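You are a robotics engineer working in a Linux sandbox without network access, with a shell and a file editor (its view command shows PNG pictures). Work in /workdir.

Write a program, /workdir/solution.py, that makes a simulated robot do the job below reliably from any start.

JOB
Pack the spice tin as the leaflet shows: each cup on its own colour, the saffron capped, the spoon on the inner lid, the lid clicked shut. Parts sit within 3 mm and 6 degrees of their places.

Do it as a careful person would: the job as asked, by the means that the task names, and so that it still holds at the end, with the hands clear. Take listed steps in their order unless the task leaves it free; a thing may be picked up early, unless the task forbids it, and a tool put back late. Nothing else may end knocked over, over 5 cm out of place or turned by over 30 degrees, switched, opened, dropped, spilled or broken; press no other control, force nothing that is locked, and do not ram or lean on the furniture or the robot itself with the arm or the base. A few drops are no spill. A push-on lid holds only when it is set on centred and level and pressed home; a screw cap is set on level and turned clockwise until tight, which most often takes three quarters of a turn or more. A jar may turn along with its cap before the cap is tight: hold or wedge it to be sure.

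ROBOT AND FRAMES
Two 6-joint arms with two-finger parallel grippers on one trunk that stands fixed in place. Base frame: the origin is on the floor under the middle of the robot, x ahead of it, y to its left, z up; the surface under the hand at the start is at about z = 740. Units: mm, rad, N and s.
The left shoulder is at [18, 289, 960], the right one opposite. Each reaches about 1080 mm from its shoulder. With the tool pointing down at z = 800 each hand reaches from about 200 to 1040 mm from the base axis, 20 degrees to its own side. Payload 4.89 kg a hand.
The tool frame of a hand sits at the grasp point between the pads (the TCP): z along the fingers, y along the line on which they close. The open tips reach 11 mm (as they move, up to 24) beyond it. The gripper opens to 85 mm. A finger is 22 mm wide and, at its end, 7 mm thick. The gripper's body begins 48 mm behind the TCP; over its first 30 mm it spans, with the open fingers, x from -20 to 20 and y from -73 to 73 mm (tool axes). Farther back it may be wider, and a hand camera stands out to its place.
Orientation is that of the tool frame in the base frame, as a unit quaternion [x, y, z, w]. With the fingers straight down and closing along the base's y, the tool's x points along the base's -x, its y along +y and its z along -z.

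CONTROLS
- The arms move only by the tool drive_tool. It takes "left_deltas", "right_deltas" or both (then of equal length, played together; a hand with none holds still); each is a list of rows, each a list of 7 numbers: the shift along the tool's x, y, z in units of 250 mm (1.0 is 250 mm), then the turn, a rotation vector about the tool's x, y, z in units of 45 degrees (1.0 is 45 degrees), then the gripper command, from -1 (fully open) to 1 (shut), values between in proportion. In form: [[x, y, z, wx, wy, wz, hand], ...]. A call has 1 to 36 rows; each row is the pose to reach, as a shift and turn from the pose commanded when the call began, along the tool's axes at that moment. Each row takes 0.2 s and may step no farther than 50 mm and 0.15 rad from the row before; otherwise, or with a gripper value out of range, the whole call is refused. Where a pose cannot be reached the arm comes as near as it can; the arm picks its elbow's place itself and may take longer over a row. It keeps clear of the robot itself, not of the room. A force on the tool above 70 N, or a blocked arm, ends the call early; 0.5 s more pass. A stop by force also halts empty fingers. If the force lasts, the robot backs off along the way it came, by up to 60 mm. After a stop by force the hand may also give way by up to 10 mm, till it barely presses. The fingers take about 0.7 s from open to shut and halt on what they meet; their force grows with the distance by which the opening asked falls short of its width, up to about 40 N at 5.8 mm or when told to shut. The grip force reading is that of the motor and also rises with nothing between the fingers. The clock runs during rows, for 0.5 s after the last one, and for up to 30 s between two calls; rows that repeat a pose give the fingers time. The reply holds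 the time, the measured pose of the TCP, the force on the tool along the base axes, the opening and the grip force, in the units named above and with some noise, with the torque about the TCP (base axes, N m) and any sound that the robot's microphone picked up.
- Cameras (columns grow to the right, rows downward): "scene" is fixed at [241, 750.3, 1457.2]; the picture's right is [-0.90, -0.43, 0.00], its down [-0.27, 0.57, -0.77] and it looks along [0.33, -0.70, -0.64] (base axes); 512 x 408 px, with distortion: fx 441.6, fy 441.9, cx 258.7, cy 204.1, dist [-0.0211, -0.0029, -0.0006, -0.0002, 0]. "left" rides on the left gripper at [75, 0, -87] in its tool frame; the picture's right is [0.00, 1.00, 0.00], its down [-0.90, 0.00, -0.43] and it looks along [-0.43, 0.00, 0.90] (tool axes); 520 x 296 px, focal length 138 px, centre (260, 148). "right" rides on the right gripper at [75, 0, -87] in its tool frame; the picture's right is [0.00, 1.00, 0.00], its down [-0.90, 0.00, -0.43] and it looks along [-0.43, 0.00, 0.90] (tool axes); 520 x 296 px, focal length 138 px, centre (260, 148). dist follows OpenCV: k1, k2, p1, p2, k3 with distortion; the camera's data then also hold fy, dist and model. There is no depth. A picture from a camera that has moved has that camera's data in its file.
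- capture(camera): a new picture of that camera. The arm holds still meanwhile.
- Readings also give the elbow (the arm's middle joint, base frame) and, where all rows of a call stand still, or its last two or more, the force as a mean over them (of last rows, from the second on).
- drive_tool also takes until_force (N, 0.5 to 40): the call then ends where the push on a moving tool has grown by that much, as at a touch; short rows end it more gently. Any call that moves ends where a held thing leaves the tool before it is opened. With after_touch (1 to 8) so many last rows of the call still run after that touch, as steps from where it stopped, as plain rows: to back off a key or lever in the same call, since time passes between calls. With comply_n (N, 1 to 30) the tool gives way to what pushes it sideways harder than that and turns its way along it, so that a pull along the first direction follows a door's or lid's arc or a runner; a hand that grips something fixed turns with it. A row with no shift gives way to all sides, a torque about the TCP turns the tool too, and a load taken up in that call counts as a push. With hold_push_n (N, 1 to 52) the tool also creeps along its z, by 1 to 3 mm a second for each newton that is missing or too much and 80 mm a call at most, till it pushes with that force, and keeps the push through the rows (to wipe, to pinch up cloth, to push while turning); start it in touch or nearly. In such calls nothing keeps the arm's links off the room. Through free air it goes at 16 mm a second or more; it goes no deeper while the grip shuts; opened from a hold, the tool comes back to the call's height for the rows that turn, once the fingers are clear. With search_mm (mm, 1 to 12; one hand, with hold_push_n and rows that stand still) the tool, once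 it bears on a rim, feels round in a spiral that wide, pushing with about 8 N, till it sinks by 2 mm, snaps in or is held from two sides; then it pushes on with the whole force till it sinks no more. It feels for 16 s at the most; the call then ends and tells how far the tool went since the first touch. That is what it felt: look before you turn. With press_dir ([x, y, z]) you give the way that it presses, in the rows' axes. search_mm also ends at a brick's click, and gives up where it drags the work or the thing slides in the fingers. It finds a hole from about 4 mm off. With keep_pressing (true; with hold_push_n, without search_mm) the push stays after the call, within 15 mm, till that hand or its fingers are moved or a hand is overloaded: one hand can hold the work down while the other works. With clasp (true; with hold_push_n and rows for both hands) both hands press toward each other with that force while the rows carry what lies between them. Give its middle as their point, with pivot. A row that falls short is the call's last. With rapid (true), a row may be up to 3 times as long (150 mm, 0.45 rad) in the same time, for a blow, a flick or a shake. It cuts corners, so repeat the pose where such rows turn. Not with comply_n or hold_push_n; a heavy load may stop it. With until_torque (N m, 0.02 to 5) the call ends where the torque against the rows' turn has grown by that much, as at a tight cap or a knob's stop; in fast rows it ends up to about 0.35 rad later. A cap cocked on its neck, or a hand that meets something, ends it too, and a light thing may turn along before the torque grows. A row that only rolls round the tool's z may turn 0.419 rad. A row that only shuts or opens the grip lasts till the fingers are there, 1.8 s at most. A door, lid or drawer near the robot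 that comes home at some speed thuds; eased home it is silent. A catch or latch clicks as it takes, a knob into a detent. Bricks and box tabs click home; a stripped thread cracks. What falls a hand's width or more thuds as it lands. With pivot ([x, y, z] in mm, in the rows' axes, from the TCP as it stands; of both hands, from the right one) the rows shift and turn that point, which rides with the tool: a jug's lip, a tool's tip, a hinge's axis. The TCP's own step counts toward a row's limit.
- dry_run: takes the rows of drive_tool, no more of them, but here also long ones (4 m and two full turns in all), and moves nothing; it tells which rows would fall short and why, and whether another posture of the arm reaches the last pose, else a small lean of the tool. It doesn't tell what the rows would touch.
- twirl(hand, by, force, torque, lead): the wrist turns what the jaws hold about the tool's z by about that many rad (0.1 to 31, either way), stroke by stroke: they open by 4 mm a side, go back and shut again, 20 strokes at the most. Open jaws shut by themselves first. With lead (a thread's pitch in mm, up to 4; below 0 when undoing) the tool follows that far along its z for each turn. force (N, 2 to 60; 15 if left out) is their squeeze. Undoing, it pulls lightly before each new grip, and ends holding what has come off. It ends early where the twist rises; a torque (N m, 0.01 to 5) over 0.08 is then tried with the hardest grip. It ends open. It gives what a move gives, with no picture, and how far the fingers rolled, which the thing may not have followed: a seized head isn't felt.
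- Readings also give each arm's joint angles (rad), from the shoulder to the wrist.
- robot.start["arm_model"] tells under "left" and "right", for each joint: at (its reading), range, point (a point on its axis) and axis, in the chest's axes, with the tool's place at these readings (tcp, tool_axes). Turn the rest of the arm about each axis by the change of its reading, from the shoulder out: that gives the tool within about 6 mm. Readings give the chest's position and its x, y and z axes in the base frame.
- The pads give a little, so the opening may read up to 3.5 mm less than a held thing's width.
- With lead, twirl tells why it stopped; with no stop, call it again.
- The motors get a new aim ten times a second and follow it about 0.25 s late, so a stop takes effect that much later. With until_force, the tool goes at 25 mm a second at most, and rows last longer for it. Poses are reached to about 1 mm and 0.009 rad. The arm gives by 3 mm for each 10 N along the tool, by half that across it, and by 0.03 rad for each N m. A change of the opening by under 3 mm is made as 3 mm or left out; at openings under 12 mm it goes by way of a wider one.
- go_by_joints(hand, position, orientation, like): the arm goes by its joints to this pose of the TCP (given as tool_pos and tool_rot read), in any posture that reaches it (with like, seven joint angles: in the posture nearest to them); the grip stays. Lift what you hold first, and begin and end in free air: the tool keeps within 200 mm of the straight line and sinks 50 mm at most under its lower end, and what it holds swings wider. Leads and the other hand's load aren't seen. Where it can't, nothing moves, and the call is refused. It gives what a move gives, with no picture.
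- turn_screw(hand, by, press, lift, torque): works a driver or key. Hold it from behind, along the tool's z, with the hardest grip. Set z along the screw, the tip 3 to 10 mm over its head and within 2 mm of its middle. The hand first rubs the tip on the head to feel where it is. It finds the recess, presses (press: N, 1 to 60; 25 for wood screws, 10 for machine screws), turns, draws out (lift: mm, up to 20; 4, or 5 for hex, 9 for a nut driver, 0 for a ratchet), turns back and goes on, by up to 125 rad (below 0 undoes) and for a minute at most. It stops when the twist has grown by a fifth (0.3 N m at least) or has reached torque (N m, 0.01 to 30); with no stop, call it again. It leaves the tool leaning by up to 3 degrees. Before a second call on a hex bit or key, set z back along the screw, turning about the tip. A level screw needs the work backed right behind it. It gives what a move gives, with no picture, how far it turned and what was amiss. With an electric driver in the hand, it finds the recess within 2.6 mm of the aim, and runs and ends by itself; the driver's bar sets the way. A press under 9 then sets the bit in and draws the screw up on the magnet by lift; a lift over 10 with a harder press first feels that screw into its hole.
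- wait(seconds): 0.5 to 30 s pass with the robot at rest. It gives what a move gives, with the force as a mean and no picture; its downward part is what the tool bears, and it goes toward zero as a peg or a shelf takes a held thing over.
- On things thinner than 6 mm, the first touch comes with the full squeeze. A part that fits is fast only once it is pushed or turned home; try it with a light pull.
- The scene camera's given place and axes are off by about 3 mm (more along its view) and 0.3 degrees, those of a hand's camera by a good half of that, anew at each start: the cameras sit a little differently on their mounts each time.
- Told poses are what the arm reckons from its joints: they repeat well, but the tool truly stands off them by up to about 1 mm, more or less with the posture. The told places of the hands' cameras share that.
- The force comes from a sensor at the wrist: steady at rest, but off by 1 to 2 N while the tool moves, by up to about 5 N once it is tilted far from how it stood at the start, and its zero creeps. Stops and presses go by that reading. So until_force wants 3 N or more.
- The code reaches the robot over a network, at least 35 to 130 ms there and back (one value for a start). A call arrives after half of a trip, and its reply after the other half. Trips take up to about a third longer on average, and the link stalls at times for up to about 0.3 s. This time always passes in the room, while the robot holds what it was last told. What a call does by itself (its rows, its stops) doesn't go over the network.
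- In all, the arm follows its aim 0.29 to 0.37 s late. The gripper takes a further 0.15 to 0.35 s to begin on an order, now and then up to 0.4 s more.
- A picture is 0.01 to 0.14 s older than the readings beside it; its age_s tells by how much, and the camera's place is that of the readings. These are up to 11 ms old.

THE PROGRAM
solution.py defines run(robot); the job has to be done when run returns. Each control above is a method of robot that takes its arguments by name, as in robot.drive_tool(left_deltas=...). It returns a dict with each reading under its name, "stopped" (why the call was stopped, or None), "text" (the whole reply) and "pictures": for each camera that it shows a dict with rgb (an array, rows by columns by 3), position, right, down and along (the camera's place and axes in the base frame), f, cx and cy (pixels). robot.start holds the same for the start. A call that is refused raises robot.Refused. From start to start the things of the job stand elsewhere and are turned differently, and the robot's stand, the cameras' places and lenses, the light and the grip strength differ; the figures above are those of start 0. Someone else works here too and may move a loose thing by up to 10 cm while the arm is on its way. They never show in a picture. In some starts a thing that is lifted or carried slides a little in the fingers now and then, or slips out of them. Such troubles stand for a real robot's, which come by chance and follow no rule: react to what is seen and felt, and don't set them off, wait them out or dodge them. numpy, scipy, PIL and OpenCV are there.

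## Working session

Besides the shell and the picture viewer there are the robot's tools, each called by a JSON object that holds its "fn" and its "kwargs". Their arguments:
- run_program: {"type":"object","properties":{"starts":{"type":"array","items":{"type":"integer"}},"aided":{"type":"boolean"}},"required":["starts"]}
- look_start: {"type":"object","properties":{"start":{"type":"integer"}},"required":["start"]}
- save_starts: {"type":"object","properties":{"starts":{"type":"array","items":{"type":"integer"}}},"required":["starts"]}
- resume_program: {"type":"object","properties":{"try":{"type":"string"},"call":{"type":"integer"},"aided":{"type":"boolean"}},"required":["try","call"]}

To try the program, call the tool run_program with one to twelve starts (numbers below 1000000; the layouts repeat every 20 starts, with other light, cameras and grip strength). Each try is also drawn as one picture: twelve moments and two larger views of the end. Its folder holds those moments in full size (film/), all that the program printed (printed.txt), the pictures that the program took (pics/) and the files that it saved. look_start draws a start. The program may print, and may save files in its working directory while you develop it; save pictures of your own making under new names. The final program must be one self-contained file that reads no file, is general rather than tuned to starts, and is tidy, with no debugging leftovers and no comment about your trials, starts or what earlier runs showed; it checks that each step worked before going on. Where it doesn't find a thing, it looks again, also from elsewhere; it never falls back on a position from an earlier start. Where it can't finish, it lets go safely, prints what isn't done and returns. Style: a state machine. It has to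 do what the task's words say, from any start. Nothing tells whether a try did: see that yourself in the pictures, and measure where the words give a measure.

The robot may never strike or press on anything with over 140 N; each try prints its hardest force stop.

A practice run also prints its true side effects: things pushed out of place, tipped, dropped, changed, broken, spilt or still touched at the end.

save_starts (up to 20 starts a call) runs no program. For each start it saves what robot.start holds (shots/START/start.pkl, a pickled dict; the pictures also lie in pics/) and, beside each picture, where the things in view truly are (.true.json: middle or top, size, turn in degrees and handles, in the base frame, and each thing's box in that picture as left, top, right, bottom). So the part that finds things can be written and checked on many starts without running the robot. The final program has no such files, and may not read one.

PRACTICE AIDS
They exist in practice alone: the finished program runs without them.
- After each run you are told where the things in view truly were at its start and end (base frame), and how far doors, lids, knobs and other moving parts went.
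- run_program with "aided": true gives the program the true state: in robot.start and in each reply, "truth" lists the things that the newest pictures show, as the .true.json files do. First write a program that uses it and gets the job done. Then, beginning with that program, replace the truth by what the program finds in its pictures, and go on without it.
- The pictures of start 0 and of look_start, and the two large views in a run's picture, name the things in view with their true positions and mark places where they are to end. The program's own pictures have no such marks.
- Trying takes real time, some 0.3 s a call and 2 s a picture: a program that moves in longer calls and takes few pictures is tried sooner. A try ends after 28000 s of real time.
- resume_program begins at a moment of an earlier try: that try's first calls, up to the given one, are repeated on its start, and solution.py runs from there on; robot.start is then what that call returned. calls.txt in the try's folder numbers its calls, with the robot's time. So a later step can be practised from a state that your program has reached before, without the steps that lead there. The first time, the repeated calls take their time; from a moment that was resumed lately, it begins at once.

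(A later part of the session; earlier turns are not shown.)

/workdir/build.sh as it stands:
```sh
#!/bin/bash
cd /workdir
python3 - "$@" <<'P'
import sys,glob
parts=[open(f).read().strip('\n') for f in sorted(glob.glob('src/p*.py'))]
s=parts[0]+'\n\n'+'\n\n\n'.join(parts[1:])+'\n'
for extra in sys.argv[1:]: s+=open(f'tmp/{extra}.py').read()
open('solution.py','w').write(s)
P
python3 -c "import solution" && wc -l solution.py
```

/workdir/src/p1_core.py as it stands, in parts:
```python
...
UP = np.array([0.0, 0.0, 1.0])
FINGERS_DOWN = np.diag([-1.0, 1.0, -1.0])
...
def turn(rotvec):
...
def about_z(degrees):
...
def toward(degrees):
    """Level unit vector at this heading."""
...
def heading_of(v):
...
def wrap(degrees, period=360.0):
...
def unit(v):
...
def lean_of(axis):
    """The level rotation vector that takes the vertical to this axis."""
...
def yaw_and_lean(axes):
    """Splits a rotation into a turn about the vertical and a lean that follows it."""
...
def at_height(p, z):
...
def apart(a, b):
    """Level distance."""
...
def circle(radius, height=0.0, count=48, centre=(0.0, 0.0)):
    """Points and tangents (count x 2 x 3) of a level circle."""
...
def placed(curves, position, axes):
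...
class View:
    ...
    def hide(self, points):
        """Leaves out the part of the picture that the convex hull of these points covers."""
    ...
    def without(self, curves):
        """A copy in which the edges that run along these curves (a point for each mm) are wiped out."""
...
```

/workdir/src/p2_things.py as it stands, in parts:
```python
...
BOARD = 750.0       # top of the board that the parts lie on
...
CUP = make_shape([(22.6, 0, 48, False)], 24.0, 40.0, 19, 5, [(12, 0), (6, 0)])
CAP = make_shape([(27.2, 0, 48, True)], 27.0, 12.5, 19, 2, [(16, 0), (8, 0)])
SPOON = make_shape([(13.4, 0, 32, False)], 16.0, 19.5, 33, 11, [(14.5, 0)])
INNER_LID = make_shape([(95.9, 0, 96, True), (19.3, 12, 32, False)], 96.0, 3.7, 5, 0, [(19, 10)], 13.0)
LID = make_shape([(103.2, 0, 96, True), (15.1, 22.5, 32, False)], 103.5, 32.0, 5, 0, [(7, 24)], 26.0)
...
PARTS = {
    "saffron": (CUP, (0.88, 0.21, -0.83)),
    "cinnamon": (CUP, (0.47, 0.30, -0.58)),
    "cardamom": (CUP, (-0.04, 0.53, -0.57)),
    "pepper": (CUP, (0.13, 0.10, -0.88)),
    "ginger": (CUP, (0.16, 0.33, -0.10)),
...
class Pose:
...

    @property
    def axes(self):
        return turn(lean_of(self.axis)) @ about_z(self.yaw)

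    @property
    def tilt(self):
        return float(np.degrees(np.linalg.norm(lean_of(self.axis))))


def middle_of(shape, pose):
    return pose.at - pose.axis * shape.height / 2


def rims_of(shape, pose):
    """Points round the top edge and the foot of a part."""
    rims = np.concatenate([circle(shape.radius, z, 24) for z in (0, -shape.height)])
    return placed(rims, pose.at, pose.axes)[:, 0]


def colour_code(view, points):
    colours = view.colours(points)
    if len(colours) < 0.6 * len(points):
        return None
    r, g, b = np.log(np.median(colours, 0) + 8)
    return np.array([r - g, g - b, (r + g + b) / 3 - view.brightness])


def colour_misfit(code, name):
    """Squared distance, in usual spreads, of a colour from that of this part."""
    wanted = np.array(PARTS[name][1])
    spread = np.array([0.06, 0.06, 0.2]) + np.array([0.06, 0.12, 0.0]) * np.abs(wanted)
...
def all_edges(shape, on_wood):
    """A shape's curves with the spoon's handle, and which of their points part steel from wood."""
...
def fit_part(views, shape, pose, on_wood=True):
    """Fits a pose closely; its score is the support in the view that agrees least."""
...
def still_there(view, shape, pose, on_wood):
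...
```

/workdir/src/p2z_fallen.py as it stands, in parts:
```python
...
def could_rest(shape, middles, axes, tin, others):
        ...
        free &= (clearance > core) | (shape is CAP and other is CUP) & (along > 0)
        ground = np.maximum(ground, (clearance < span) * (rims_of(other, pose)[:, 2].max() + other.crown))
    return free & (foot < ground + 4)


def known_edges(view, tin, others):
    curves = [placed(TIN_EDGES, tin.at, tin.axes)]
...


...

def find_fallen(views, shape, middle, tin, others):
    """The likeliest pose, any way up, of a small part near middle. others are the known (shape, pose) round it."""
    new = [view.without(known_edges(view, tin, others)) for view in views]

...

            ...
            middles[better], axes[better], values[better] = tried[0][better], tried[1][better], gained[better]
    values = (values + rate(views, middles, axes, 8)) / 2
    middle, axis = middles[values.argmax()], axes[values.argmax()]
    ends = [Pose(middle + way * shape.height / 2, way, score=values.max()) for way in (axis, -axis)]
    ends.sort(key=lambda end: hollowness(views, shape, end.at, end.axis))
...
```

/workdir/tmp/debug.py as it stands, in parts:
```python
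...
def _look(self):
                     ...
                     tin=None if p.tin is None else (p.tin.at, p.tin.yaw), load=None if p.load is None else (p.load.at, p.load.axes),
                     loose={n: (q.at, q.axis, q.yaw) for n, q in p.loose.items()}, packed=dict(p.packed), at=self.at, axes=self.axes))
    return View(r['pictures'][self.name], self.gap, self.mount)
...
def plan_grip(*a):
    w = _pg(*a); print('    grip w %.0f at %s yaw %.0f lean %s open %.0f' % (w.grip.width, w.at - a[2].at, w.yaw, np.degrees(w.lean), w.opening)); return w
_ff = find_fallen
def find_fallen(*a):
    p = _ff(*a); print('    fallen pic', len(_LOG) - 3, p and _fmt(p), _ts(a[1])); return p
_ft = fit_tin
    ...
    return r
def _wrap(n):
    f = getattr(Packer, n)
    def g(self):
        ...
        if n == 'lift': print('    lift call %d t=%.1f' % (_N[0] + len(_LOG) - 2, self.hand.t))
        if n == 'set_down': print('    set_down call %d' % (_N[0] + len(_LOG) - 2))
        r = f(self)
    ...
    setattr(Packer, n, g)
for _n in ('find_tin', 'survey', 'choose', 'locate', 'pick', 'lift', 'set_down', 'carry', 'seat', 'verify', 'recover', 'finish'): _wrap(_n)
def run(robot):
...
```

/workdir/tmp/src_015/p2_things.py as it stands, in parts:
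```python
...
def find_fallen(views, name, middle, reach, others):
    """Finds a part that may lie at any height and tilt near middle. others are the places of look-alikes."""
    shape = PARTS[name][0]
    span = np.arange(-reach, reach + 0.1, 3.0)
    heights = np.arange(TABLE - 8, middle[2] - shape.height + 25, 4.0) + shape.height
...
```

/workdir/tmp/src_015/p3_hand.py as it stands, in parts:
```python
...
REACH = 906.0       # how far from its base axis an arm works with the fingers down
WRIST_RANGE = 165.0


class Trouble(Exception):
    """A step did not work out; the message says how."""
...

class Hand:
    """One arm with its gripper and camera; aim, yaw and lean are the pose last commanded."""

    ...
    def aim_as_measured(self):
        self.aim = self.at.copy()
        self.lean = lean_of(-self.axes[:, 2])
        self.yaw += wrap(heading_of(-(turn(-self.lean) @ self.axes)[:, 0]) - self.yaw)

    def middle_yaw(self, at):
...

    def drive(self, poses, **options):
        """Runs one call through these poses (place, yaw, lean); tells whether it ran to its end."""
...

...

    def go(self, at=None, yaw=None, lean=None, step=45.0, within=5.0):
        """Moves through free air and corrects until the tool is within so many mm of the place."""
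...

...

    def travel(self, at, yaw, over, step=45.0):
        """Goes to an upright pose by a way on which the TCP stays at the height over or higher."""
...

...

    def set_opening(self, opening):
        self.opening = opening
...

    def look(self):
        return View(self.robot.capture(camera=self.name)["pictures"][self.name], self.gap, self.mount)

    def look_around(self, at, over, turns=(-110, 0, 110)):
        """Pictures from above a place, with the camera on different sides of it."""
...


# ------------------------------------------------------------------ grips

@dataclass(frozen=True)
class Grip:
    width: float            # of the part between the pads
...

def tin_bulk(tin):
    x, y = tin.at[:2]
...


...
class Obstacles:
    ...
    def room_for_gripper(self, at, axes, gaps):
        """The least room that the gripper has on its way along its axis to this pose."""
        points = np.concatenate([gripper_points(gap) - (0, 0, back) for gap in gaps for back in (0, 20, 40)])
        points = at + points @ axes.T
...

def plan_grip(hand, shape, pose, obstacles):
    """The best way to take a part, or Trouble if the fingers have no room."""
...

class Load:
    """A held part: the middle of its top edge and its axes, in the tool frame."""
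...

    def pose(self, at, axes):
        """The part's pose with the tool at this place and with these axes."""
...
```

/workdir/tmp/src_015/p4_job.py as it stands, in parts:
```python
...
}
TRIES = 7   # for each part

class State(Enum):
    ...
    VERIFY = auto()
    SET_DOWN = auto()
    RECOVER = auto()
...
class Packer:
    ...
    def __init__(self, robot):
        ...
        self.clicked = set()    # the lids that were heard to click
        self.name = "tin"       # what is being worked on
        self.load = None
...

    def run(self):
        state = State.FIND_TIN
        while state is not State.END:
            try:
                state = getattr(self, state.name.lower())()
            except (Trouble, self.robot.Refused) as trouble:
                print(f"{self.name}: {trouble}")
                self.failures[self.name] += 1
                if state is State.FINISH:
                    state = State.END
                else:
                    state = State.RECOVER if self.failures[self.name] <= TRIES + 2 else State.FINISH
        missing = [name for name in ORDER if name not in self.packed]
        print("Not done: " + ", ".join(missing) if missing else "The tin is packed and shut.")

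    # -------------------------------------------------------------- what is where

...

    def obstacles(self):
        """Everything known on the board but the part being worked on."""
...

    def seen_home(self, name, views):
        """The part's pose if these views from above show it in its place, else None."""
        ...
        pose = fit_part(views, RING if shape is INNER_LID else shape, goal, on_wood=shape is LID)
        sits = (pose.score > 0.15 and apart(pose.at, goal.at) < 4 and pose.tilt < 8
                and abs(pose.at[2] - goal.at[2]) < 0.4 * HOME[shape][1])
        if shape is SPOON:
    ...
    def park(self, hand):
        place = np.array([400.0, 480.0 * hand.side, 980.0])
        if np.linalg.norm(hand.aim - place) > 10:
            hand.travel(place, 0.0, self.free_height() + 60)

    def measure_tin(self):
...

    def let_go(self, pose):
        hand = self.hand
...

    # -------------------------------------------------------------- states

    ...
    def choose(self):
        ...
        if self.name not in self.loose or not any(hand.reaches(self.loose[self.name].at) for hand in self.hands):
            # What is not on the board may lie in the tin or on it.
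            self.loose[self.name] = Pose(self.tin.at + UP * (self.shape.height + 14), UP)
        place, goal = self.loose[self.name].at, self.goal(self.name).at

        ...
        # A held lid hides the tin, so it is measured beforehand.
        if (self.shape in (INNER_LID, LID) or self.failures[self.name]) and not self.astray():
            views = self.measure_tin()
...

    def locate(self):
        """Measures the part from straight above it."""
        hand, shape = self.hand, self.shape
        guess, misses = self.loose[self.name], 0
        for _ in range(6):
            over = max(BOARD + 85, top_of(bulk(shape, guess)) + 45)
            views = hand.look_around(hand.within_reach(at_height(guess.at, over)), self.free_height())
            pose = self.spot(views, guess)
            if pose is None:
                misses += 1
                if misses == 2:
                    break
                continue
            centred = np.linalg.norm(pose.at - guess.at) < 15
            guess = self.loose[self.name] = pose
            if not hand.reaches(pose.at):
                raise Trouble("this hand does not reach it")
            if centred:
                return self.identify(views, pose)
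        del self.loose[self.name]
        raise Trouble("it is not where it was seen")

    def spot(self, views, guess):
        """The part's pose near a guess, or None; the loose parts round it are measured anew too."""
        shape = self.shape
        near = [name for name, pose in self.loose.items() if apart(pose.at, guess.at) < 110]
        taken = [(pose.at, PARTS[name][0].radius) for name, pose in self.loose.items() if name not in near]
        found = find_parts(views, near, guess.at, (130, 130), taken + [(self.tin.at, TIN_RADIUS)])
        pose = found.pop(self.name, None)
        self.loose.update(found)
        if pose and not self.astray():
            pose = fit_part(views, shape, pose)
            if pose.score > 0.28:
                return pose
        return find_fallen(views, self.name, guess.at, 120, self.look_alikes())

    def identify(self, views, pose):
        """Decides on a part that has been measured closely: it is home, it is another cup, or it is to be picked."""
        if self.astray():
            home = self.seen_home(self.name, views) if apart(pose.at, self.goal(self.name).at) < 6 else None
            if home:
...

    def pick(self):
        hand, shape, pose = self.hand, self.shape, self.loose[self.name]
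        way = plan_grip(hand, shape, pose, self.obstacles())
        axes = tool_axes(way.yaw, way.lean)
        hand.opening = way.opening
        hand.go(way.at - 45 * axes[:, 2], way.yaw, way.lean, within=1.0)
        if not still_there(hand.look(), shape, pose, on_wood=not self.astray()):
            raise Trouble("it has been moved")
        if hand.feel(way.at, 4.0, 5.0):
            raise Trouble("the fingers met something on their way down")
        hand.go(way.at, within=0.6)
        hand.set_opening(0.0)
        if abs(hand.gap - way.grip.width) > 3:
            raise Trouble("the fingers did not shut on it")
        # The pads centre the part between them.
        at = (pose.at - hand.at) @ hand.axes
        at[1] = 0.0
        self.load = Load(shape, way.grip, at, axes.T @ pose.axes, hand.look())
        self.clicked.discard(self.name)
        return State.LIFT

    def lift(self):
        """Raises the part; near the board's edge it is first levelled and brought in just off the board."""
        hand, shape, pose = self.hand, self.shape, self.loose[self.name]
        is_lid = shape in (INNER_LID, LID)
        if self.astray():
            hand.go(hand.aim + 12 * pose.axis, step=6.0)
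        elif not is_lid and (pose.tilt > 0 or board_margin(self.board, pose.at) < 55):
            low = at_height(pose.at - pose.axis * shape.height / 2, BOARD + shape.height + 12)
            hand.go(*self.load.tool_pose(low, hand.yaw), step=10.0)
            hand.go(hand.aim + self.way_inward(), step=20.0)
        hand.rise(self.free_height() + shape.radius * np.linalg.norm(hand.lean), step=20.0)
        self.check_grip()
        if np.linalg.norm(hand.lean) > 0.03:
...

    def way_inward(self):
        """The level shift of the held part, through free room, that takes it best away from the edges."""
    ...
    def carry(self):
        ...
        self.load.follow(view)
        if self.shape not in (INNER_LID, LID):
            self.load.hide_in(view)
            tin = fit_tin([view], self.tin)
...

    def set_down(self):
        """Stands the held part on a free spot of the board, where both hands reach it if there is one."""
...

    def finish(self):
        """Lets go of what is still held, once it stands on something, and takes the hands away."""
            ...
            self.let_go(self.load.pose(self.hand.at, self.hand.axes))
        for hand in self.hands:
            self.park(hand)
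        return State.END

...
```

View /workdir/tmp/a.png

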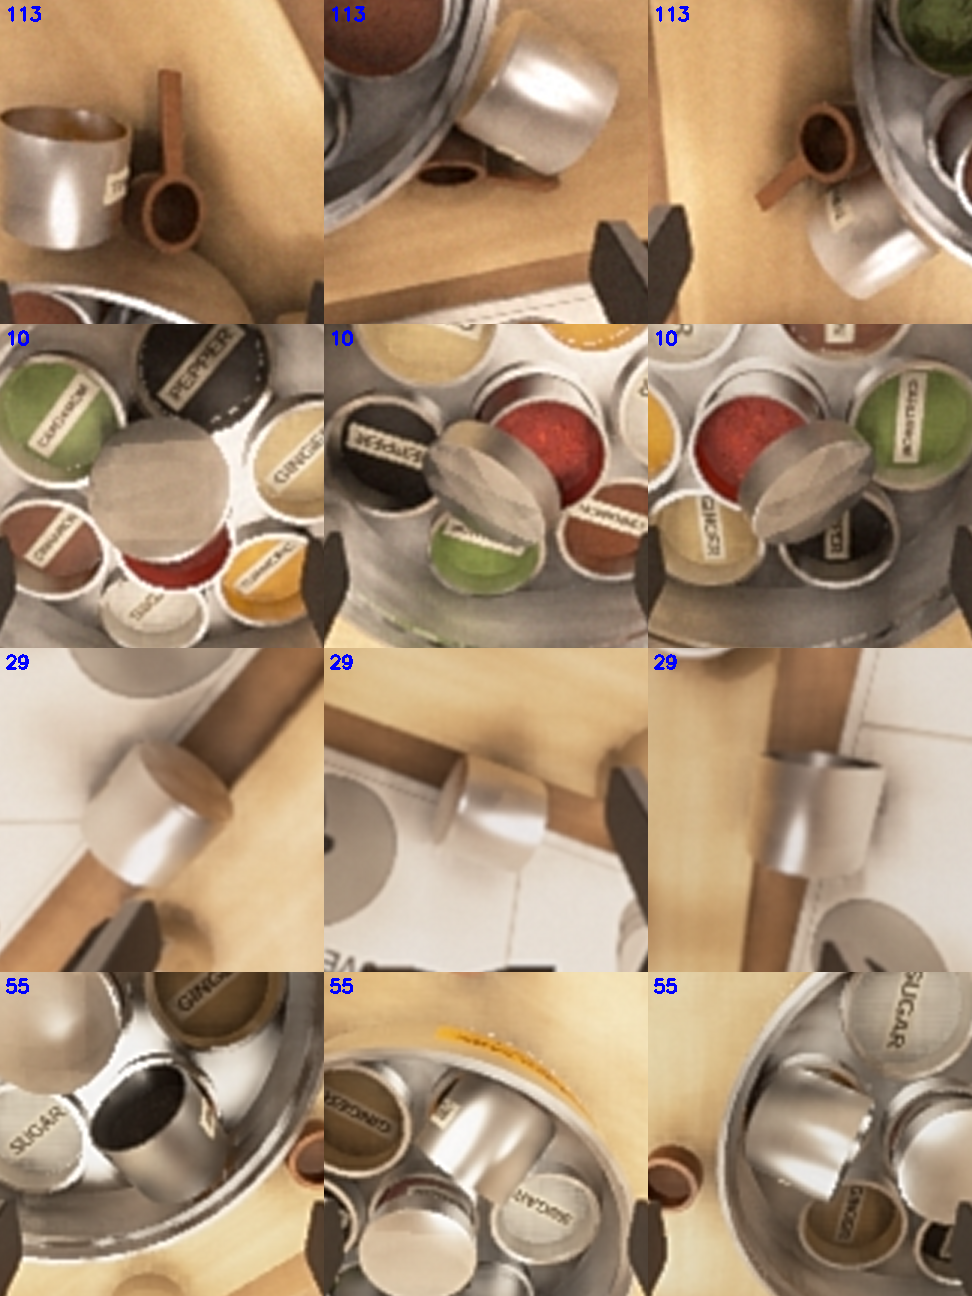

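```bash
cd /workdir && python3 - <<'E'
def sub(f,a,b):
    s=open(f).read(); assert s.count(a)==1,(f,a,s.count(a)); open(f,'w').write(s.replace(a,b))
def between(f,a,b,new):
    s=open(f).read(); i=s.index(a); j=s.index(b,i); open(f,'w').write(s[:i]+new+s[j:])
f='src/p2_things.py'
between(f,'def rims_of','def colour_code','''def hull_of(shape, pose):
    """Points round the top edge and the foot of a part, and on what stands out of it."""
    rims = [circle(shape.radius, z, 24) for z in (0, -shape.height)]
    return placed(np.concatenate(rims + [all_edges(shape, False)[0]]), pose.at, pose.axes)[:, 0]


''')
f='src/p2z_fallen.py'
sub(f,"(rims_of(other, pose)[:, 2].max() + other.crown))","hull_of(other, pose)[:, 2].max())")
f='src/p3_hand.py'
sub(f,"WRIST_RANGE = 165.0\n","WRIST_RANGE = 165.0\nMOST_LEAN = 45.0    # of the tool, close to the board\nTOO_FAR_OVER = 80.0  # a part held at this angle to the tool is righted by the other hand\n")
sub(f,'''        self.lean = lean_of(-self.axes[:, 2])
        self.yaw += wrap(heading_of(-(turn(-self.lean) @ self.axes)[:, 0]) - self.yaw)
''','''        yaw, self.lean = yaw_and_lean(self.axes @ FINGERS_DOWN)
        self.yaw += wrap(yaw - self.yaw)
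''')
between(f,'    def drive(self','    def go(self','''    def path(self, at, yaw, lean, step):
        """The poses (place, yaw, lean) on the straight way to one, at most step mm and a row's turn apart."""
        start = np.array([*self.aim, self.yaw, *self.lean])
        end = np.array([*(self.aim if at is None else at), self.yaw if yaw is None else yaw,
                        *(self.lean if lean is None else lean)], float)
        way = end - start
        angle = np.radians(abs(way[3])) + np.linalg.norm(way[4:])
        count = max(1, int(np.ceil(max(np.linalg.norm(way[:3]) / step, angle / 0.135))))
        return [(x[:3], x[3], x[4:]) for x in np.linspace(start, end, count + 1)[1:]]

    def deltas(self, poses):
        axes = tool_axes(self.yaw, self.lean)
        grip = float(np.clip(1 - 2 * self.opening / WIDE, -1, 1))
        return {self.name + "_deltas": [
            [*((at - self.aim) @ axes / 250).tolist(),
             *(Rotation.from_matrix(axes.T @ tool_axes(yaw, lean)).as_rotvec() * 4 / np.pi).tolist(), grip]
            for at, yaw, lean in poses]}

    def could_go(self, at, yaw, lean):
        poses = self.path(at, yaw, lean, 45.0)[::-3][::-1]
        return self.name + " hand would fall short" not in self.robot.dry_run(**self.deltas(poses))

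    def drive(self, poses, **options):
        """Runs one call through these poses; tells whether it ran to its end."""
        self.read(self.robot.drive_tool(**self.deltas(poses), **options))
        self.aim, self.yaw, self.lean = poses[-1]
        if np.abs(self.axes - tool_axes(self.yaw, self.lean)).max() > 0.02:
            self.aim_as_measured()
        elif self.stopped or np.linalg.norm(self.at - self.aim) > 1.2:
            self.aim = self.at.copy()
        return not self.stopped

    def move(self, at=None, yaw=None, lean=None, step=45.0, **options):
        """Moves straight to a pose, step mm a row; tells whether it got there unstopped."""
        path = self.path(at, yaw, lean, step)
        path += path[-1:] * (not options)
        # A call must turn by less than half a turn.
        turns_far = np.radians(abs(path[-1][1] - self.yaw)) + np.linalg.norm(path[-1][2] - self.lean) > 2.8
        rows = 21 if turns_far else 36
        return all(self.drive(path[i:i + rows], **options) for i in range(0, len(path), rows))

''')
sub(f,'''    def travel(self, at, yaw, over, step=45.0):''','''    def withdraw(self, z):
        """Backs off along the tool to this height, or by 45 mm at least."""
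        self.go(backed_off(self.aim, self.yaw, self.lean, z))

    def travel(self, at, yaw, over, step=45.0):''')
sub(f,'''class Hand:
''','''def backed_off(at, yaw, lean, z):
    """The place, 45 mm or more back along the tool, where open fingers clear what they do upright at height z."""
    along = tool_axes(yaw, lean)[:, 2]
    return at - along * max(45.0, (z + 45 * np.linalg.norm(lean) - at[2]) / max(-along[2], 0.7))


class Hand:
''')
between(f,'    def set_opening','    def look(self)','''    def set_opening(self, opening, **options):
        self.opening = opening
        self.drive([(self.aim, self.yaw, self.lean)] * (10 if options else 1), **options)

''')
between(f,'    def look_around','# ------------------------------------------------------------------ grips','''    def look_around(self, at, over, turns=(-110, 0, 110), stand_off=0.0):
        """Pictures from above a place, with the camera on different sides of it."""
        yaws = [self.middle_yaw(at) + a for a in turns]
        if abs(yaws[-1] - self.yaw) < abs(yaws[0] - self.yaw):
            yaws.reverse()
        views = []
        for yaw in yaws:
            self.travel(self.within_reach(at - stand_off * toward(yaw)), yaw, at[2] if views else over)
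            views.append(self.look())
        return views

    def look_from_four_sides(self, at, over, heading):
        """Flatter pictures of a place, two of which look along this heading."""
        turns = wrap(heading - self.middle_yaw(at) - 45, 90) + np.array([-135, -45, 45, 135])
        return self.look_around(at, over, np.clip(turns, -150, 150), stand_off=35.0)


''')
between(f,'@dataclass(frozen=True)\nclass Grip','def tin_bulk','''class Hold(Enum):
    FROM_TOP = auto()       # the tool along the part's axis
    ACROSS = auto()         # the pads on its sides, the tool at any angle to its axis
    BY_ENDS = auto()        # the pads on its top and its foot


@dataclass(frozen=True)
class Grip:
    hold: Hold
    width: float            # of the part between the pads
    openings: tuple         # to come down with
    release: float
    heights: tuple          # of the TCP over the part's top edge (FROM_TOP) or middle, the firmest first
    spins: tuple = tuple(range(0, 360, 10))     # of the pads about the part's axis
    along: float = 0.0      # how far out on the handle


BESIDE_HANDLE = (-30, -15, 0, 15, 30, 150, 165, 180, 195, 210)
# The first grip of a shape puts it into its place; later ones serve to stand it on the board.
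GRIPS = {
    CUP: [Grip(Hold.FROM_TOP, 48.0, (68.0, 61.0, 55.0, 53.0), 54.0, (1.3, 7.0, 12.0)),
          Grip(Hold.ACROSS, 48.0, (68.0, 61.0, 55.0), 62.0, (9.0, 15.0)),
          Grip(Hold.BY_ENDS, 40.0, (60.0, 53.0, 48.0), 52.0, (14.0, 22.0, 30.0))],
    CAP: [Grip(Hold.FROM_TOP, 53.3, (70.0, 64.0, 59.0), 64.0, (10.0, 13.0)),
          Grip(Hold.ACROSS, 53.3, (70.0, 64.0, 60.0), 66.0, (11.0, 16.2)),
          Grip(Hold.BY_ENDS, 12.5, (30.0, 23.0), 26.0, (20.0, 28.0, 36.0))],
    INNER_LID: [Grip(Hold.FROM_TOP, 40.6, (62.0,), 52.0, (24.0,))],
    SPOON: [Grip(Hold.FROM_TOP, 10.0, (26.0, 20.0), 20.0, (16.5,), (0, 180), along=35.0),
            Grip(Hold.FROM_TOP, 32.0, (48.0, 42.0), 44.0, (11.0, 15.0), BESIDE_HANDLE),
            Grip(Hold.ACROSS, 32.0, (50.0, 42.0), 44.0, (17.0, 22.0), BESIDE_HANDLE),
            Grip(Hold.BY_ENDS, 19.5, (38.0, 30.0), 32.0, (19.0, 25.0))],
    LID: [Grip(Hold.FROM_TOP, 29.5, (52.0,), 46.0, (30.0,))],
}


def bulk(shape, pose):
    """Upright tubes (x, y, inner radius, outer radius, top) that enclose a part."""
    middle, rims = middle_of(shape, pose), hull_of(shape, pose)[:48]
    tubes = [(middle, apart(rims.T, middle).max(), rims[:, 2].max())]
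    if shape.crown:
        tubes.append((pose.at, GRIPS[shape][0].width / 2, pose.at[2] + shape.crown))
    if shape is SPOON:
        tubes += [(at, 9.0, at[2] + 3) for at in pose.at + np.outer((26, 38, 50), pose.axes[:, 0])]
    return [(at[0], at[1], -np.inf, radius, top) for at, radius, top in tubes]


''')
between(f,'def plan_grip','class Load','''def grip_poses(shape, pose, grip):
    """The places, heights and axes of the tool with which this grip takes a part."""
    if grip.hold is Hold.FROM_TOP:
        for height, spin in product(grip.heights, grip.spins):
            yield pose.at + pose.axes @ (grip.along, 0, height), height, pose.axes @ tool_axes(spin)
        return
    closings = [pose.axes @ toward(spin + 90) for spin in grip.spins]
    for y in closings if grip.hold is Hold.ACROSS else (pose.axis, -pose.axis):
        for height, pitch in product(grip.heights, (0, -15, 15, -30, 30)):
            z = turn(y * np.radians(pitch)) @ unit(y * y[2] - UP)
            yield middle_of(shape, pose) - height * z, height, np.stack([np.cross(y, z), y, z], 1)


def awkwardness(grip, axes, pose):
    """What speaks against taking a part with these tool axes, in mm of room."""
    yaw, lean = yaw_and_lean(axes @ FINGERS_DOWN)
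    if grip.hold is Hold.FROM_TOP:
        # A tilt along the pads stays in the grip, so it is better met by the tool's pitch.
        return 0.004 * abs(yaw) + 0.05 * abs(np.degrees(lean @ toward(yaw + 90)))
    to_camera, _, to_tips = pose.axis @ axes
    swing = np.degrees(np.arccos(np.clip(-to_tips, -1, 1)))
    # The camera must keep clear of the other hand, or else of the board.
    camera_in_way = max(to_camera if swing > TOO_FAR_OVER else -to_camera, 0)
    return (0.004 * abs(yaw) + 0.08 * np.degrees(np.linalg.norm(lean))
            + 3 * camera_in_way + 3 * (MOST_LEAN < swing < TOO_FAR_OVER + 3))


def plan_grip(hand, shape, pose, obstacles):
    """The best way to take a part, or Trouble if there is none."""
    options = []
    for rank, grip in enumerate(GRIPS[shape]):
        for at, height, axes in grip_poses(shape, pose, grip):
            if -axes[2, 2] < np.cos(np.radians(MOST_LEAN)):
                continue
            yaw, lean = yaw_and_lean(axes @ FINGERS_DOWN)
            cost = 4 * rank + 0.5 * (height - grip.heights[0]) + awkwardness(grip, axes, pose)
            for opening in grip.openings if hand.can_turn(at, yaw) else ():
                room = obstacles.room_for_gripper(at, axes, (opening, grip.width))
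                if room > 0.5:
                    value = min(room, (opening - grip.width) / 2, 8) + 0.1 * min(room, 15) - cost
                    options.append((value, Approach(grip, at, yaw, lean, opening)))
    way = first_feasible(hand, [way for _, way in sorted(options, key=lambda option: -option[0])])
    if way is None:
        raise Trouble("the fingers have no room beside it")
    return way


def first_feasible(hand, ways):
    """The first of these approaches that the arm can make; a lean that it cannot make is not tried again."""
    failed = []
    for way in ways:
        if all(np.linalg.norm(way.lean - lean) > 0.08 for lean in failed):
            if np.linalg.norm(way.lean) < 0.05 or hand.could_go(way.at, way.yaw, way.lean):
                return way
            failed.append(way.lean)
    return None


''')
s=open(f).read(); i=s.index('    def pose(self, at, axes):')
s=s[:i]+'''    @property
    def swing(self):
        """The angle in degrees between the tool and the part's axis."""
        return self.pose(np.zeros(3), FINGERS_DOWN).tilt

    def hang(self, axes=FINGERS_DOWN):
        """How far the part reaches below the TCP."""
        return -hull_of(self.shape, self.pose(np.zeros(3), axes))[:, 2].min()

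    def pose(self, at, axes):
        """The part's pose with the tool at this place and with these axes."""
        own = axes @ self.axes
        return Pose(at + axes @ self.at, own[:, 2], yaw_and_lean(own)[0])

    def tool_pose(self, at, yaw):
        """The place, yaw and lean of the tool that hold the part upright at a place."""
        lean = -lean_of(tool_axes(yaw) @ self.axes[:, 2])
        return at - tool_axes(yaw, lean) @ self.at, yaw, lean

    def way_down(self, spot, yaw):
        """The approach that sets the part on a spot, as nearly upright as the tool can lean."""
        lean = self.tool_pose(spot, yaw)[2]
        lean = unit(lean) * min(np.linalg.norm(lean), np.radians(MOST_LEAN))
        axes = tool_axes(yaw, lean)
        middle = middle_of(self.shape, self.pose(np.zeros(3), axes))
        return Approach(self.grip, spot - at_height(middle, -self.hang(axes)), yaw, lean, self.grip.release)

    def hide_in(self, view):
        view.hide(hull_of(self.shape, self.pose(view.tool_at, view.tool_axes)))
'''
open(f,'w').write(s)
sub(f,"for back in (0, 20, 40)])","for back in (0, 15, 30, 45)])")

f='src/p4_job.py'
sub(f,"TRIES = 7   # for each part","TRIES = 10  # for each part")
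sub(f,"    SET_DOWN = auto()","    HAND_OVER = auto()\n    SET_DOWN = auto()")
sub(f,'''        self.name = "tin" ''','''        self.upset = set()      # the parts that may lie any way up
        self.name = "tin" ''')
between(f,'    def run(self):','    # -------------------------------------------------------------- what is where','''    def run(self):
        state = State.FIND_TIN
        while state is not State.END:
            try:
                state = getattr(self, state.name.lower())()
            except (Trouble, self.robot.Refused) as trouble:
                print(f"{self.name}: {trouble}")
                self.failures[self.name] += 1
                state = State.END if state is State.FINISH else State.RECOVER
            # Before giving up, a few more tries go into setting down what is held.
            if state is not State.END and self.failures[self.name] > TRIES + 2 * self.holding():
                state = State.FINISH
        missing = [name for name in ORDER if name not in self.packed]
        print("Not done: " + ", ".join(missing) if missing else "The tin is packed and shut.")

''')
between(f,'    def obstacles(self):','    def seen_home','''    def others(self):
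        """The shapes and poses of all known parts but the one being worked on."""
        poses = {**self.loose, **{name: Pose(self.tin.at + at, UP, self.goal(name).yaw)
                                  for name, at in self.packed.items()}}
        return [(PARTS[name][0], pose) for name, pose in poses.items() if name != self.name]

    def obstacles(self):
        return Obstacles(self.board, tin_bulk(self.tin) + [tube for part in self.others() for tube in bulk(*part)])

    def free_height(self):
        """The TCP height at which the hand, with what it holds, passes over everything."""
        top = top_of(self.obstacles().tubes) if self.tin else TIN_TOP
        if self.load:
            return top + 14 + self.load.hang()
        if self.name in self.loose:
            top = max(top, top_of(bulk(self.shape, self.loose[self.name])))
        return top + 42

    def astray(self, pose=None):
        """Whether the part is believed not to stand on the board or the table."""
        pose = pose or self.loose[self.name]
        return apart(pose.at, self.tin.at) < TIN_RADIUS + self.shape.radius - 12 or off_stance(self.shape, pose) > 3

''')
sub(f,"apart(pose.at, goal.at) < 4 and pose.tilt < 8\n","apart(pose.at, goal.at) < 4 and pose.tilt < (15 if shape is SPOON else 8)\n")
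sub(f,'''        if np.linalg.norm(hand.aim - place) > 10:
''','''        if np.linalg.norm(hand.aim - place) > 10:
            hand.opening = WIDE
''')
between(f,'    def let_go','    # -------------------------------------------------------------- states','''    def grasp(self, hand, way, pose, **options):
        """Goes the last way to a part by touch and shuts on it; gives what is then held."""
        if hand.feel(way.at, 4.0, 5.0):
            raise Trouble("the fingers met something on their way to it")
        hand.go(way.at, within=0.6)
        hand.set_opening(0.0, **options)
        if abs(hand.gap - way.grip.width) > 3:
            raise Trouble("the fingers did not shut on it")
        # The pads centre the part between them.
        at = (pose.at - hand.at) @ hand.axes
        at[1] -= (middle_of(self.shape, pose) - hand.at) @ hand.axes[:, 1]
        return Load(self.shape, way.grip, at, tool_axes(way.yaw, way.lean).T @ pose.axes, hand.look())

    def let_go(self, pose):
        hand = self.hand
        hand.set_opening(self.load.grip.release)
        self.load, self.loose[self.name] = None, pose
        hand.withdraw(self.free_height())
        hand.set_opening(WIDE)

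''')
sub(f,'''            # What is not on the board may lie in the tin or on it.
            self.loose[self.name] = Pose(self.tin.at + UP * (self.shape.height + 14), UP)
''','''            # What does not stand on the board may lie in the tin or on its side; each try begins elsewhere.
            aside = (0, 270, -270)[self.failures[self.name] % 3]
            self.loose[self.name] = Pose(self.tin.at + (0, aside, self.shape.height + 14), UP)
''')
between(f,'    def locate(self):','    def identify','''    def locate(self):
        """Measures the part from above, where it is believed to lie or else round about."""
        shape, start = self.shape, self.loose[self.name]
        around = [Pose(start.at + 140 * toward(a), start.axis) for a in range(0, 360, 60)]
        for guess in [start] + [pose for pose in around if board_margin(self.board, pose.at) > -20]:
            for _ in range(4):
                self.loose[self.name] = guess
                views = self.look_at(guess)
                pose = self.spot(views, guess)
                if pose is None:
                    break
                self.loose[self.name] = pose
                if not self.hand.reaches(pose.at):
                    raise Trouble("this hand does not reach it")
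                if np.linalg.norm(middle_of(shape, pose) - middle_of(shape, guess)) < 15:
                    return self.identify(views, pose)
                guess = pose
        del self.loose[self.name]
        raise Trouble("it is not where it was seen")

    def look_at(self, pose):
        hand, over = self.hand, self.free_height()
        at = at_height(middle_of(self.shape, pose), max(BOARD + 85, top_of(bulk(self.shape, pose)) + 45))
        if self.name in self.upset and not self.shape.crown:
            return hand.look_from_four_sides(at, over, heading_of(pose.axis))
        return hand.look_around(at, over)

    def spot(self, views, guess):
        """The part's pose near a guess, or None; the loose parts round it are measured anew too."""
        shape = self.shape
        near = [name for name, pose in self.loose.items() if apart(pose.at, guess.at) < 110]
        taken = [(pose.at, PARTS[name][0].radius) for name, pose in self.loose.items() if name not in near]
        found = find_parts(views, near, guess.at, (130, 130), taken + [(self.tin.at, TIN_RADIUS)])
        pose = found.pop(self.name, None)
        self.loose.update(found)
        if pose and self.name not in self.upset:
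            pose = fit_part(views, shape, pose)
            if pose.score > 0.28:
                return pose
        self.upset.add(self.name)
        if shape.crown:
            pose = find_fallen_lid(views, self.name, guess.at)
        else:
            pose = find_fallen(views, self.name, guess.at, self.tin, self.others())
        if pose and pose.tilt < 30:
            pose = fit_part(views, shape, pose, on_wood=not self.astray(pose))
        return pose

''')
between(f,'    def pick(self):','    def way_inward','''    def pick(self):
        hand, shape, pose = self.hand, self.shape, self.loose[self.name]
        way = plan_grip(hand, shape, pose, self.obstacles())
        hand.opening = way.opening
        hand.go(backed_off(way.at, way.yaw, way.lean, hand.aim[2]), way.yaw, way.lean, within=1.0)
        if pose.tilt < MOST_LEAN and not still_there(hand.look(), shape, pose, on_wood=not self.astray()):
            raise Trouble("it has been moved")
        self.upset.add(self.name)
        self.load = self.grasp(hand, way, pose)
        self.clicked.discard(self.name)
        return State.LIFT

    def lift(self):
        """Raises the part; near the board's edge it is first levelled and brought in just off the board."""
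        hand, shape, pose, load = self.hand, self.shape, self.loose[self.name], self.load
        if self.astray() or load.grip.hold is not Hold.FROM_TOP:
            hand.go(hand.aim - 12 * hand.axes[:, 2], step=6.0)
        elif not shape.crown and (pose.tilt > 0 or board_margin(self.board, pose.at) < 55):
            low = at_height(middle_of(shape, pose), BOARD + shape.height + 12)
            hand.go(*load.tool_pose(low, hand.yaw), step=10.0)
            hand.go(hand.aim + self.way_inward(), step=20.0)
        hand.rise(self.free_height() + shape.radius * np.linalg.norm(hand.lean), step=20.0)
        self.check_grip()
        if np.linalg.norm(hand.lean) > 0.03:
            hand.go(lean=np.zeros(3))
        if load.grip.hold is Hold.ACROSS and load.swing > TOO_FAR_OVER:
            return State.HAND_OVER
        tin_unknown = shape.crown and self.astray()
        if tin_unknown or load.grip is not GRIPS[shape][0] or not hand.reaches(self.goal(self.name).at):
            return State.SET_DOWN
        return State.CARRY

''')
between(f,'    def set_down(self):','    def finish','''    def hand_over(self):
        """Rights a part that is held on its side or upside down: the other hand takes it from its top."""
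        giver, load, grip = self.hand, self.load, GRIPS[self.shape][0]
        taker = next(hand for hand in self.hands if hand is not giver)
        # Both hands lean by as much, in a plane that runs aslant, since that keeps their wrists bent.
        heading, half = -50.0 * giver.side, np.radians(load.swing / 2)
        meeting = np.array([560.0, 0.0, TIN_TOP + 200 * np.sin(half)])
        yaw = wrap(heading + 180 * (load.axes[0, 2] > 0.3))
        giver.travel(meeting, yaw, self.free_height(), step=30.0)
        giver.go(lean=toward(heading - 90) * half)
        self.check_grip()
        pose = load.pose(giver.at, giver.axes)
        yaw, lean = min((yaw_and_lean(pose.axes @ about_z(spin)) for spin in grip.spins),
                        key=lambda way: 900 * abs(tool_axes(*way)[:, 1] @ giver.axes[:, 1]) + abs(way[0]))
        way = Approach(grip, pose.at + pose.axes @ (grip.along, 0, grip.heights[0]), yaw, lean, grip.openings[0])
        try:
            taker.opening = way.opening
            taker.go(way.at + 110 * pose.axis, yaw, lean)
            taker.go(way.at + 40 * pose.axis, within=1.0)
            self.hand, self.load = taker, self.grasp(taker, way, pose, comply_n=8)
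        finally:
            free, opening = (giver, load.grip.openings[0]) if self.hand is taker else (taker, way.opening)
            free.set_opening(opening)
            free.go(free.aim - 110 * free.axes[:, 2], step=20.0)
            self.park(free)
        self.check_grip()
        return State.SET_DOWN

    def set_down(self):
        """Stands the held part on a free spot of the board, where both hands reach it if there is one."""
        hand, shape, load, obstacles = self.hand, self.shape, self.load, self.obstacles()
        hand.rise(self.free_height(), step=20.0)
        self.failures[self.name] += 1

        def merit(spot):
            room = obstacles.room_for(CUP if shape is SPOON else shape, Pose(spot, UP))
            shared = all(apart(spot, other.base) < REACH - 40 for other in self.hands)
            return (hand.reaches(spot), min(room, 8), min(board_margin(self.board, spot), 45), shared,
                    min(room, 50) - 0.02 * apart(spot, hand.aim))

        def room_at(way):
            axes = tool_axes(way.yaw, way.lean)
            room = min(obstacles.room_for(shape, load.pose(way.at, axes)),
                       obstacles.room_for_gripper(way.at, axes, (way.opening,)), 8)
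            return room - 0.002 * abs(way.yaw - hand.yaw)

        spots = sorted((self.board.at + self.board.axes @ (x, y, 0)
                        for x in range(-150, 121, 10) for y in range(-400, 401, 10)), key=merit, reverse=True)
        ways = [load.way_down(spot, yaw) for spot in spots[:30] for yaw in range(-120, 121, 30)]
        way = first_feasible(hand, sorted(ways, key=room_at, reverse=True))
        if way is None:
            raise Trouble("the arm cannot set it down")
        hand.travel(at_height(way.at, self.free_height()), way.yaw, self.free_height(), step=30.0)
        hand.go(lean=way.lean)
        hand.feel(way.at - UP * 15, 3.0, 4.0)
        self.check_grip()
        held = load.pose(hand.at, hand.axes)
        self.let_go(Pose(at_height(middle_of(shape, held), BOARD + shape.height), UP, held.yaw))
        return State.CHOOSE

    def recover(self):
        """Frees the hand, and chooses how to go on."""
        hand = self.hand
        hand.set_opening(hand.opening)
        if self.holding():
            return State.SET_DOWN
        if self.load:
            # It has fallen, from where it was held.
            held = self.load.pose(hand.at, hand.axes)
            self.loose[self.name], self.load = Pose(at_height(held.at, min(held.at[2], TIN_TOP + 54)), UP), None
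        hand.set_opening(max(hand.opening, min(hand.gap + 8, WIDE)))
        if hand.aim[2] < self.free_height():
            hand.withdraw(self.free_height())
        hand.set_opening(WIDE)
        if self.tin is None:
            return State.FIND_TIN
        return State.CHOOSE if self.name in self.loose else State.SURVEY

''')
sub(f,'''        for hand in self.hands:
            self.park(hand)
        return State.END''','''        elif self.hand.aim[2] < self.free_height():
            self.hand.set_opening(min(self.hand.gap + 8, WIDE))
            self.hand.withdraw(self.free_height())
        for hand in self.hands:
            self.park(hand)
        return State.END''')
sub(f,"if (self.shape in (INNER_LID, LID) or self.failures[self.name])","if (self.shape.crown or self.failures[self.name])")
sub(f,"        if self.shape not in (INNER_LID, LID):\n            self.load.hide_in","        if not self.shape.crown:\n            self.load.hide_in")
f='src/p2z_fallen.py'
sub(f,'def find_fallen(views, shape, middle, tin, others):','def find_fallen(views, name, middle, tin, others):')
sub(f,'    new = [view.without(','    shape = PARTS[name][0]\n    new = [view.without(')
sub(f,"    values = (values + rate(views, middles, axes, 8)) / 2\n","    values = np.minimum(values + 0.1, rate(views, middles, axes, 8))\n    if values.max() < 0.35:\n        return None\n")
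f='tmp/debug.py'
sub(f,"_ff = find_fallen\n","""_fl = find_fallen_lid
def find_fallen_lid(*a):
    p = _fl(*a); print('    fallen lid pic', len(_LOG) - 3, p and _fmt(p), _ts(a[1])); return p
_cg = Hand.could_go
def _cg2(self, *a):
    r = _cg(self, *a); print('    could_go', a[0], round(a[1]), np.degrees(a[2]), r); return r
Hand.could_go = _cg2
_ff = find_fallen
""")
sub(f,"print('    fallen pic', len(_LOG) - 3, p and _fmt(p), _ts(a[1]))","print('    fallen pic', len(_LOG) - len(a[0]), p and (middle_of(PARTS[a[1]][0], p), 'tilt %.0f sc %.2f' % (p.tilt, p.score)), _ts(a[1]))")
sub(f,"print('    grip w %.0f at %s yaw %.0f lean %s open %.0f' % (w.grip.width,","print('    grip %s w %.0f at %s yaw %.0f lean %s open %.0f' % (w.grip.hold.name, w.grip.width,")
sub(f,"if n == 'set_down': print('    set_down call %d' % (_N[0] + len(_LOG) - 2))","if n in ('set_down', 'hand_over'): print('    %s call %d swing %.0f' % (n, _N[0] + len(_LOG) - 2, self.load.swing))")
sub(f,"'lift', 'set_down',","'lift', 'hand_over', 'set_down',")
sub(f,"packed=dict(p.packed),","packed=dict(p.packed), upset=p.name in p.upset,")
sub(f,"def _wrap(n):","""_gr = Packer.grasp
def _gr2(self, hand, way, pose, **o):
    try: return _gr(self, hand, way, pose, **o)
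    finally:
        if o: print('    taker', hand.at - way.at, 'yaw %.0f' % hand.yaw, np.degrees(hand.lean), 'F', hand.f, 'gap', hand.gap)
Packer.grasp = _gr2
def _wrap(n):""")
open('tmp/topple.py','w').write('''
# ---- practice fixture: lets small parts go once over the tin's rim, then the real recovery runs
_rng = [None]; _dropped = set()
_carry = Packer.carry
_WHICH = globals().get('_WHICH', ('saffron', 'cap', 'cinnamon', 'pepper', 'sugar', 'spoon'))
def _carry2(self):
    if self.name in _dropped or self.name not in _WHICH: return _carry(self)
    _dropped.add(self.name)
    if _rng[0] is None: _rng[0] = np.random.default_rng(int(abs(self.hands[0].mount[0]) * 1e6))
    rng, hand, sh = _rng[0], self.hand, self.shape
    if sh is CUP: r = rng.uniform(70, 97) if rng.random() < 0.55 else rng.uniform(103, 114)
    elif sh is CAP: r = rng.uniform(60, 120)
    else: r = rng.uniform(98, 118)
    a = heading_of(self.loose[self.name].at - self.tin.at) + rng.uniform(-30, 30)
    at = at_height(self.tin.at + r * toward(a), self.free_height())
    hand.travel(hand.within_reach(at), hand.yaw * 0.8, self.free_height(), step=30.0)
    hand.set_opening(WIDE); hand.set_opening(0.0)
    print('    DROP r %.0f' % r, hand.at)
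    raise Trouble('let go for practice')
Packer.carry = _carry2
''')
E
./build.sh debug topple
```

```text
1821 solution.py
```

```bash
cd /workdir && python3 - <<'E'
def sub(f,a,b):
    s=open(f).read(); assert s.count(a)==1,(f,a,s.count(a)); open(f,'w').write(s.replace(a,b))
f='src/p2z_fallen.py'
sub(f,"    middle, axis = middles[values.argmax()], axes[values.argmax()]\n","    middle, axis = settled(shape, middles[values.argmax()], axes[values.argmax()], tin)\n")
sub(f,"def known_edges","""def settled(shape, middle, axis, tin):
    \"\"\"A part that very nearly stands or lies flat on the board does so exactly.\"\"\"
    for flat, height in ((UP, shape.height / 2), (unit(axis * (1, 1, 0)), shape.radius)):
        if abs(axis @ flat) > 0.975 and abs(middle[2] - BOARD - height) < 4 and apart(middle, tin.at) > TIN_RADIUS:
            return at_height(middle, BOARD + height), flat
    return middle, axis


def known_edges""")
E
./build.sh debug topple
```

```text
1829 solution.py
```

{"fn": "run_program", "kwargs": {"starts": [61,72], "aided": true}}

```text
start 61: the program ran to its end; ended at 1689 s after 878 calls; force stops 0; side effects: none; picture: runs/018_start61/film.png
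truly, at the start (base frame, mm): turmeric cup middle [529.0, -397.0, 770.0], turned 140.0 degrees; ginger cup middle [537.0, 155.0, 770.0], turned -27.0 degrees; pepper cup middle [590.0, -156.0, 770.0], turned -133.0 degrees; cardamom cup middle [574.0, 396.0, 770.0], turned -176.0 degrees; cinnamon cup middle [534.0, -279.0, 770.0], turned 171.0 degrees; sugar cup middle [629.0, 161.0, 770.0], turned -7.0 degrees; saffron cup middle [482.0, 378.0, 766.0], turned 24.0 degrees; flat inner lid middle [747.0, -345.0, 758.0], turned 163.0 degrees; spice spoon middle [519.0, -2.0, 760.0], turned 104.0 degrees; small cup lid middle [820.0, -110.0, 756.0], turned 90.0 degrees; spice tin lid middle [782.0, 389.0, 778.0], turned 120.0 degrees; spice tin middle [690.0, 10.0, 779.0], turned -90.0 degrees; spice board middle [685.0, 10.0, 745.0], turned -90.0 degrees
truly, at the end (base frame, mm): spice tin lid middle [690.0, 10.0, 825.0], turned 120.0 degrees
saffron: let go for practice
cap: let go for practice
cinnamon: let go for practice
pepper: let go for practice
sugar: let go for practice
spoon: let go for practice
The tin is packed and shut.

start 72: the program ran to its end; ended at 1974 s after 1017 calls; force stops 0; side effects: st spoon on the floor; picture: runs/018_start72/film.png
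truly, at the start (base frame, mm): turmeric cup middle [433.0, -115.0, 766.0], turned 44.0 degrees; ginger cup middle [455.0, 205.0, 770.0], turned -163.0 degrees; pepper cup middle [433.0, -283.0, 766.0], turned -150.0 degrees; cardamom cup middle [474.0, 485.0, 770.0], turned 174.0 degrees; cinnamon cup middle [526.0, -236.0, 770.0], turned 81.0 degrees; sugar cup middle [770.0, 230.0, 770.0], turned -83.0 degrees; saffron cup middle [491.0, 333.0, 770.0], turned 39.0 degrees; flat inner lid middle [708.0, -250.0, 758.0], turned 26.0 degrees; spice spoon middle [505.0, -39.0, 760.0], turned 177.0 degrees; small cup lid middle [634.0, 263.0, 756.0], turned -72.0 degrees; spice tin lid middle [720.0, 450.0, 779.0], turned -87.0 degrees; spice tin middle [640.0, 110.0, 779.0], turned -90.0 degrees; spice board middle [635.0, 110.0, 745.0], turned -90.0 degrees
truly, at the end (base frame, mm): flat inner lid middle [639.0, 110.0, 808.0], turned 23.0 degrees; spice spoon middle [266.0, -29.0, 10.0], turned -117.0 degrees; spice tin lid middle [720.0, 450.0, 779.0], turned -87.0 degrees; wiper cage middle [670.0, -700.0, 775.0], turned -90.0 degrees
saffron: let go for practice
cap: let go for practice
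cinnamon: let go for practice
pepper: let go for practice
sugar: let go for practice
spoon: let go for practice
spoon: it has been moved
spoon: it has been moved
spoon: the fingers have no room beside it
spoon: the fingers have no room beside it
spoon: the fingers have no room beside it
spoon: the fingers did not shut on it
spoon: it has been moved
spoon: it has been moved
spoon: it has been moved
spoon: the fingers have no room beside it
Not done: spoon, lid
```

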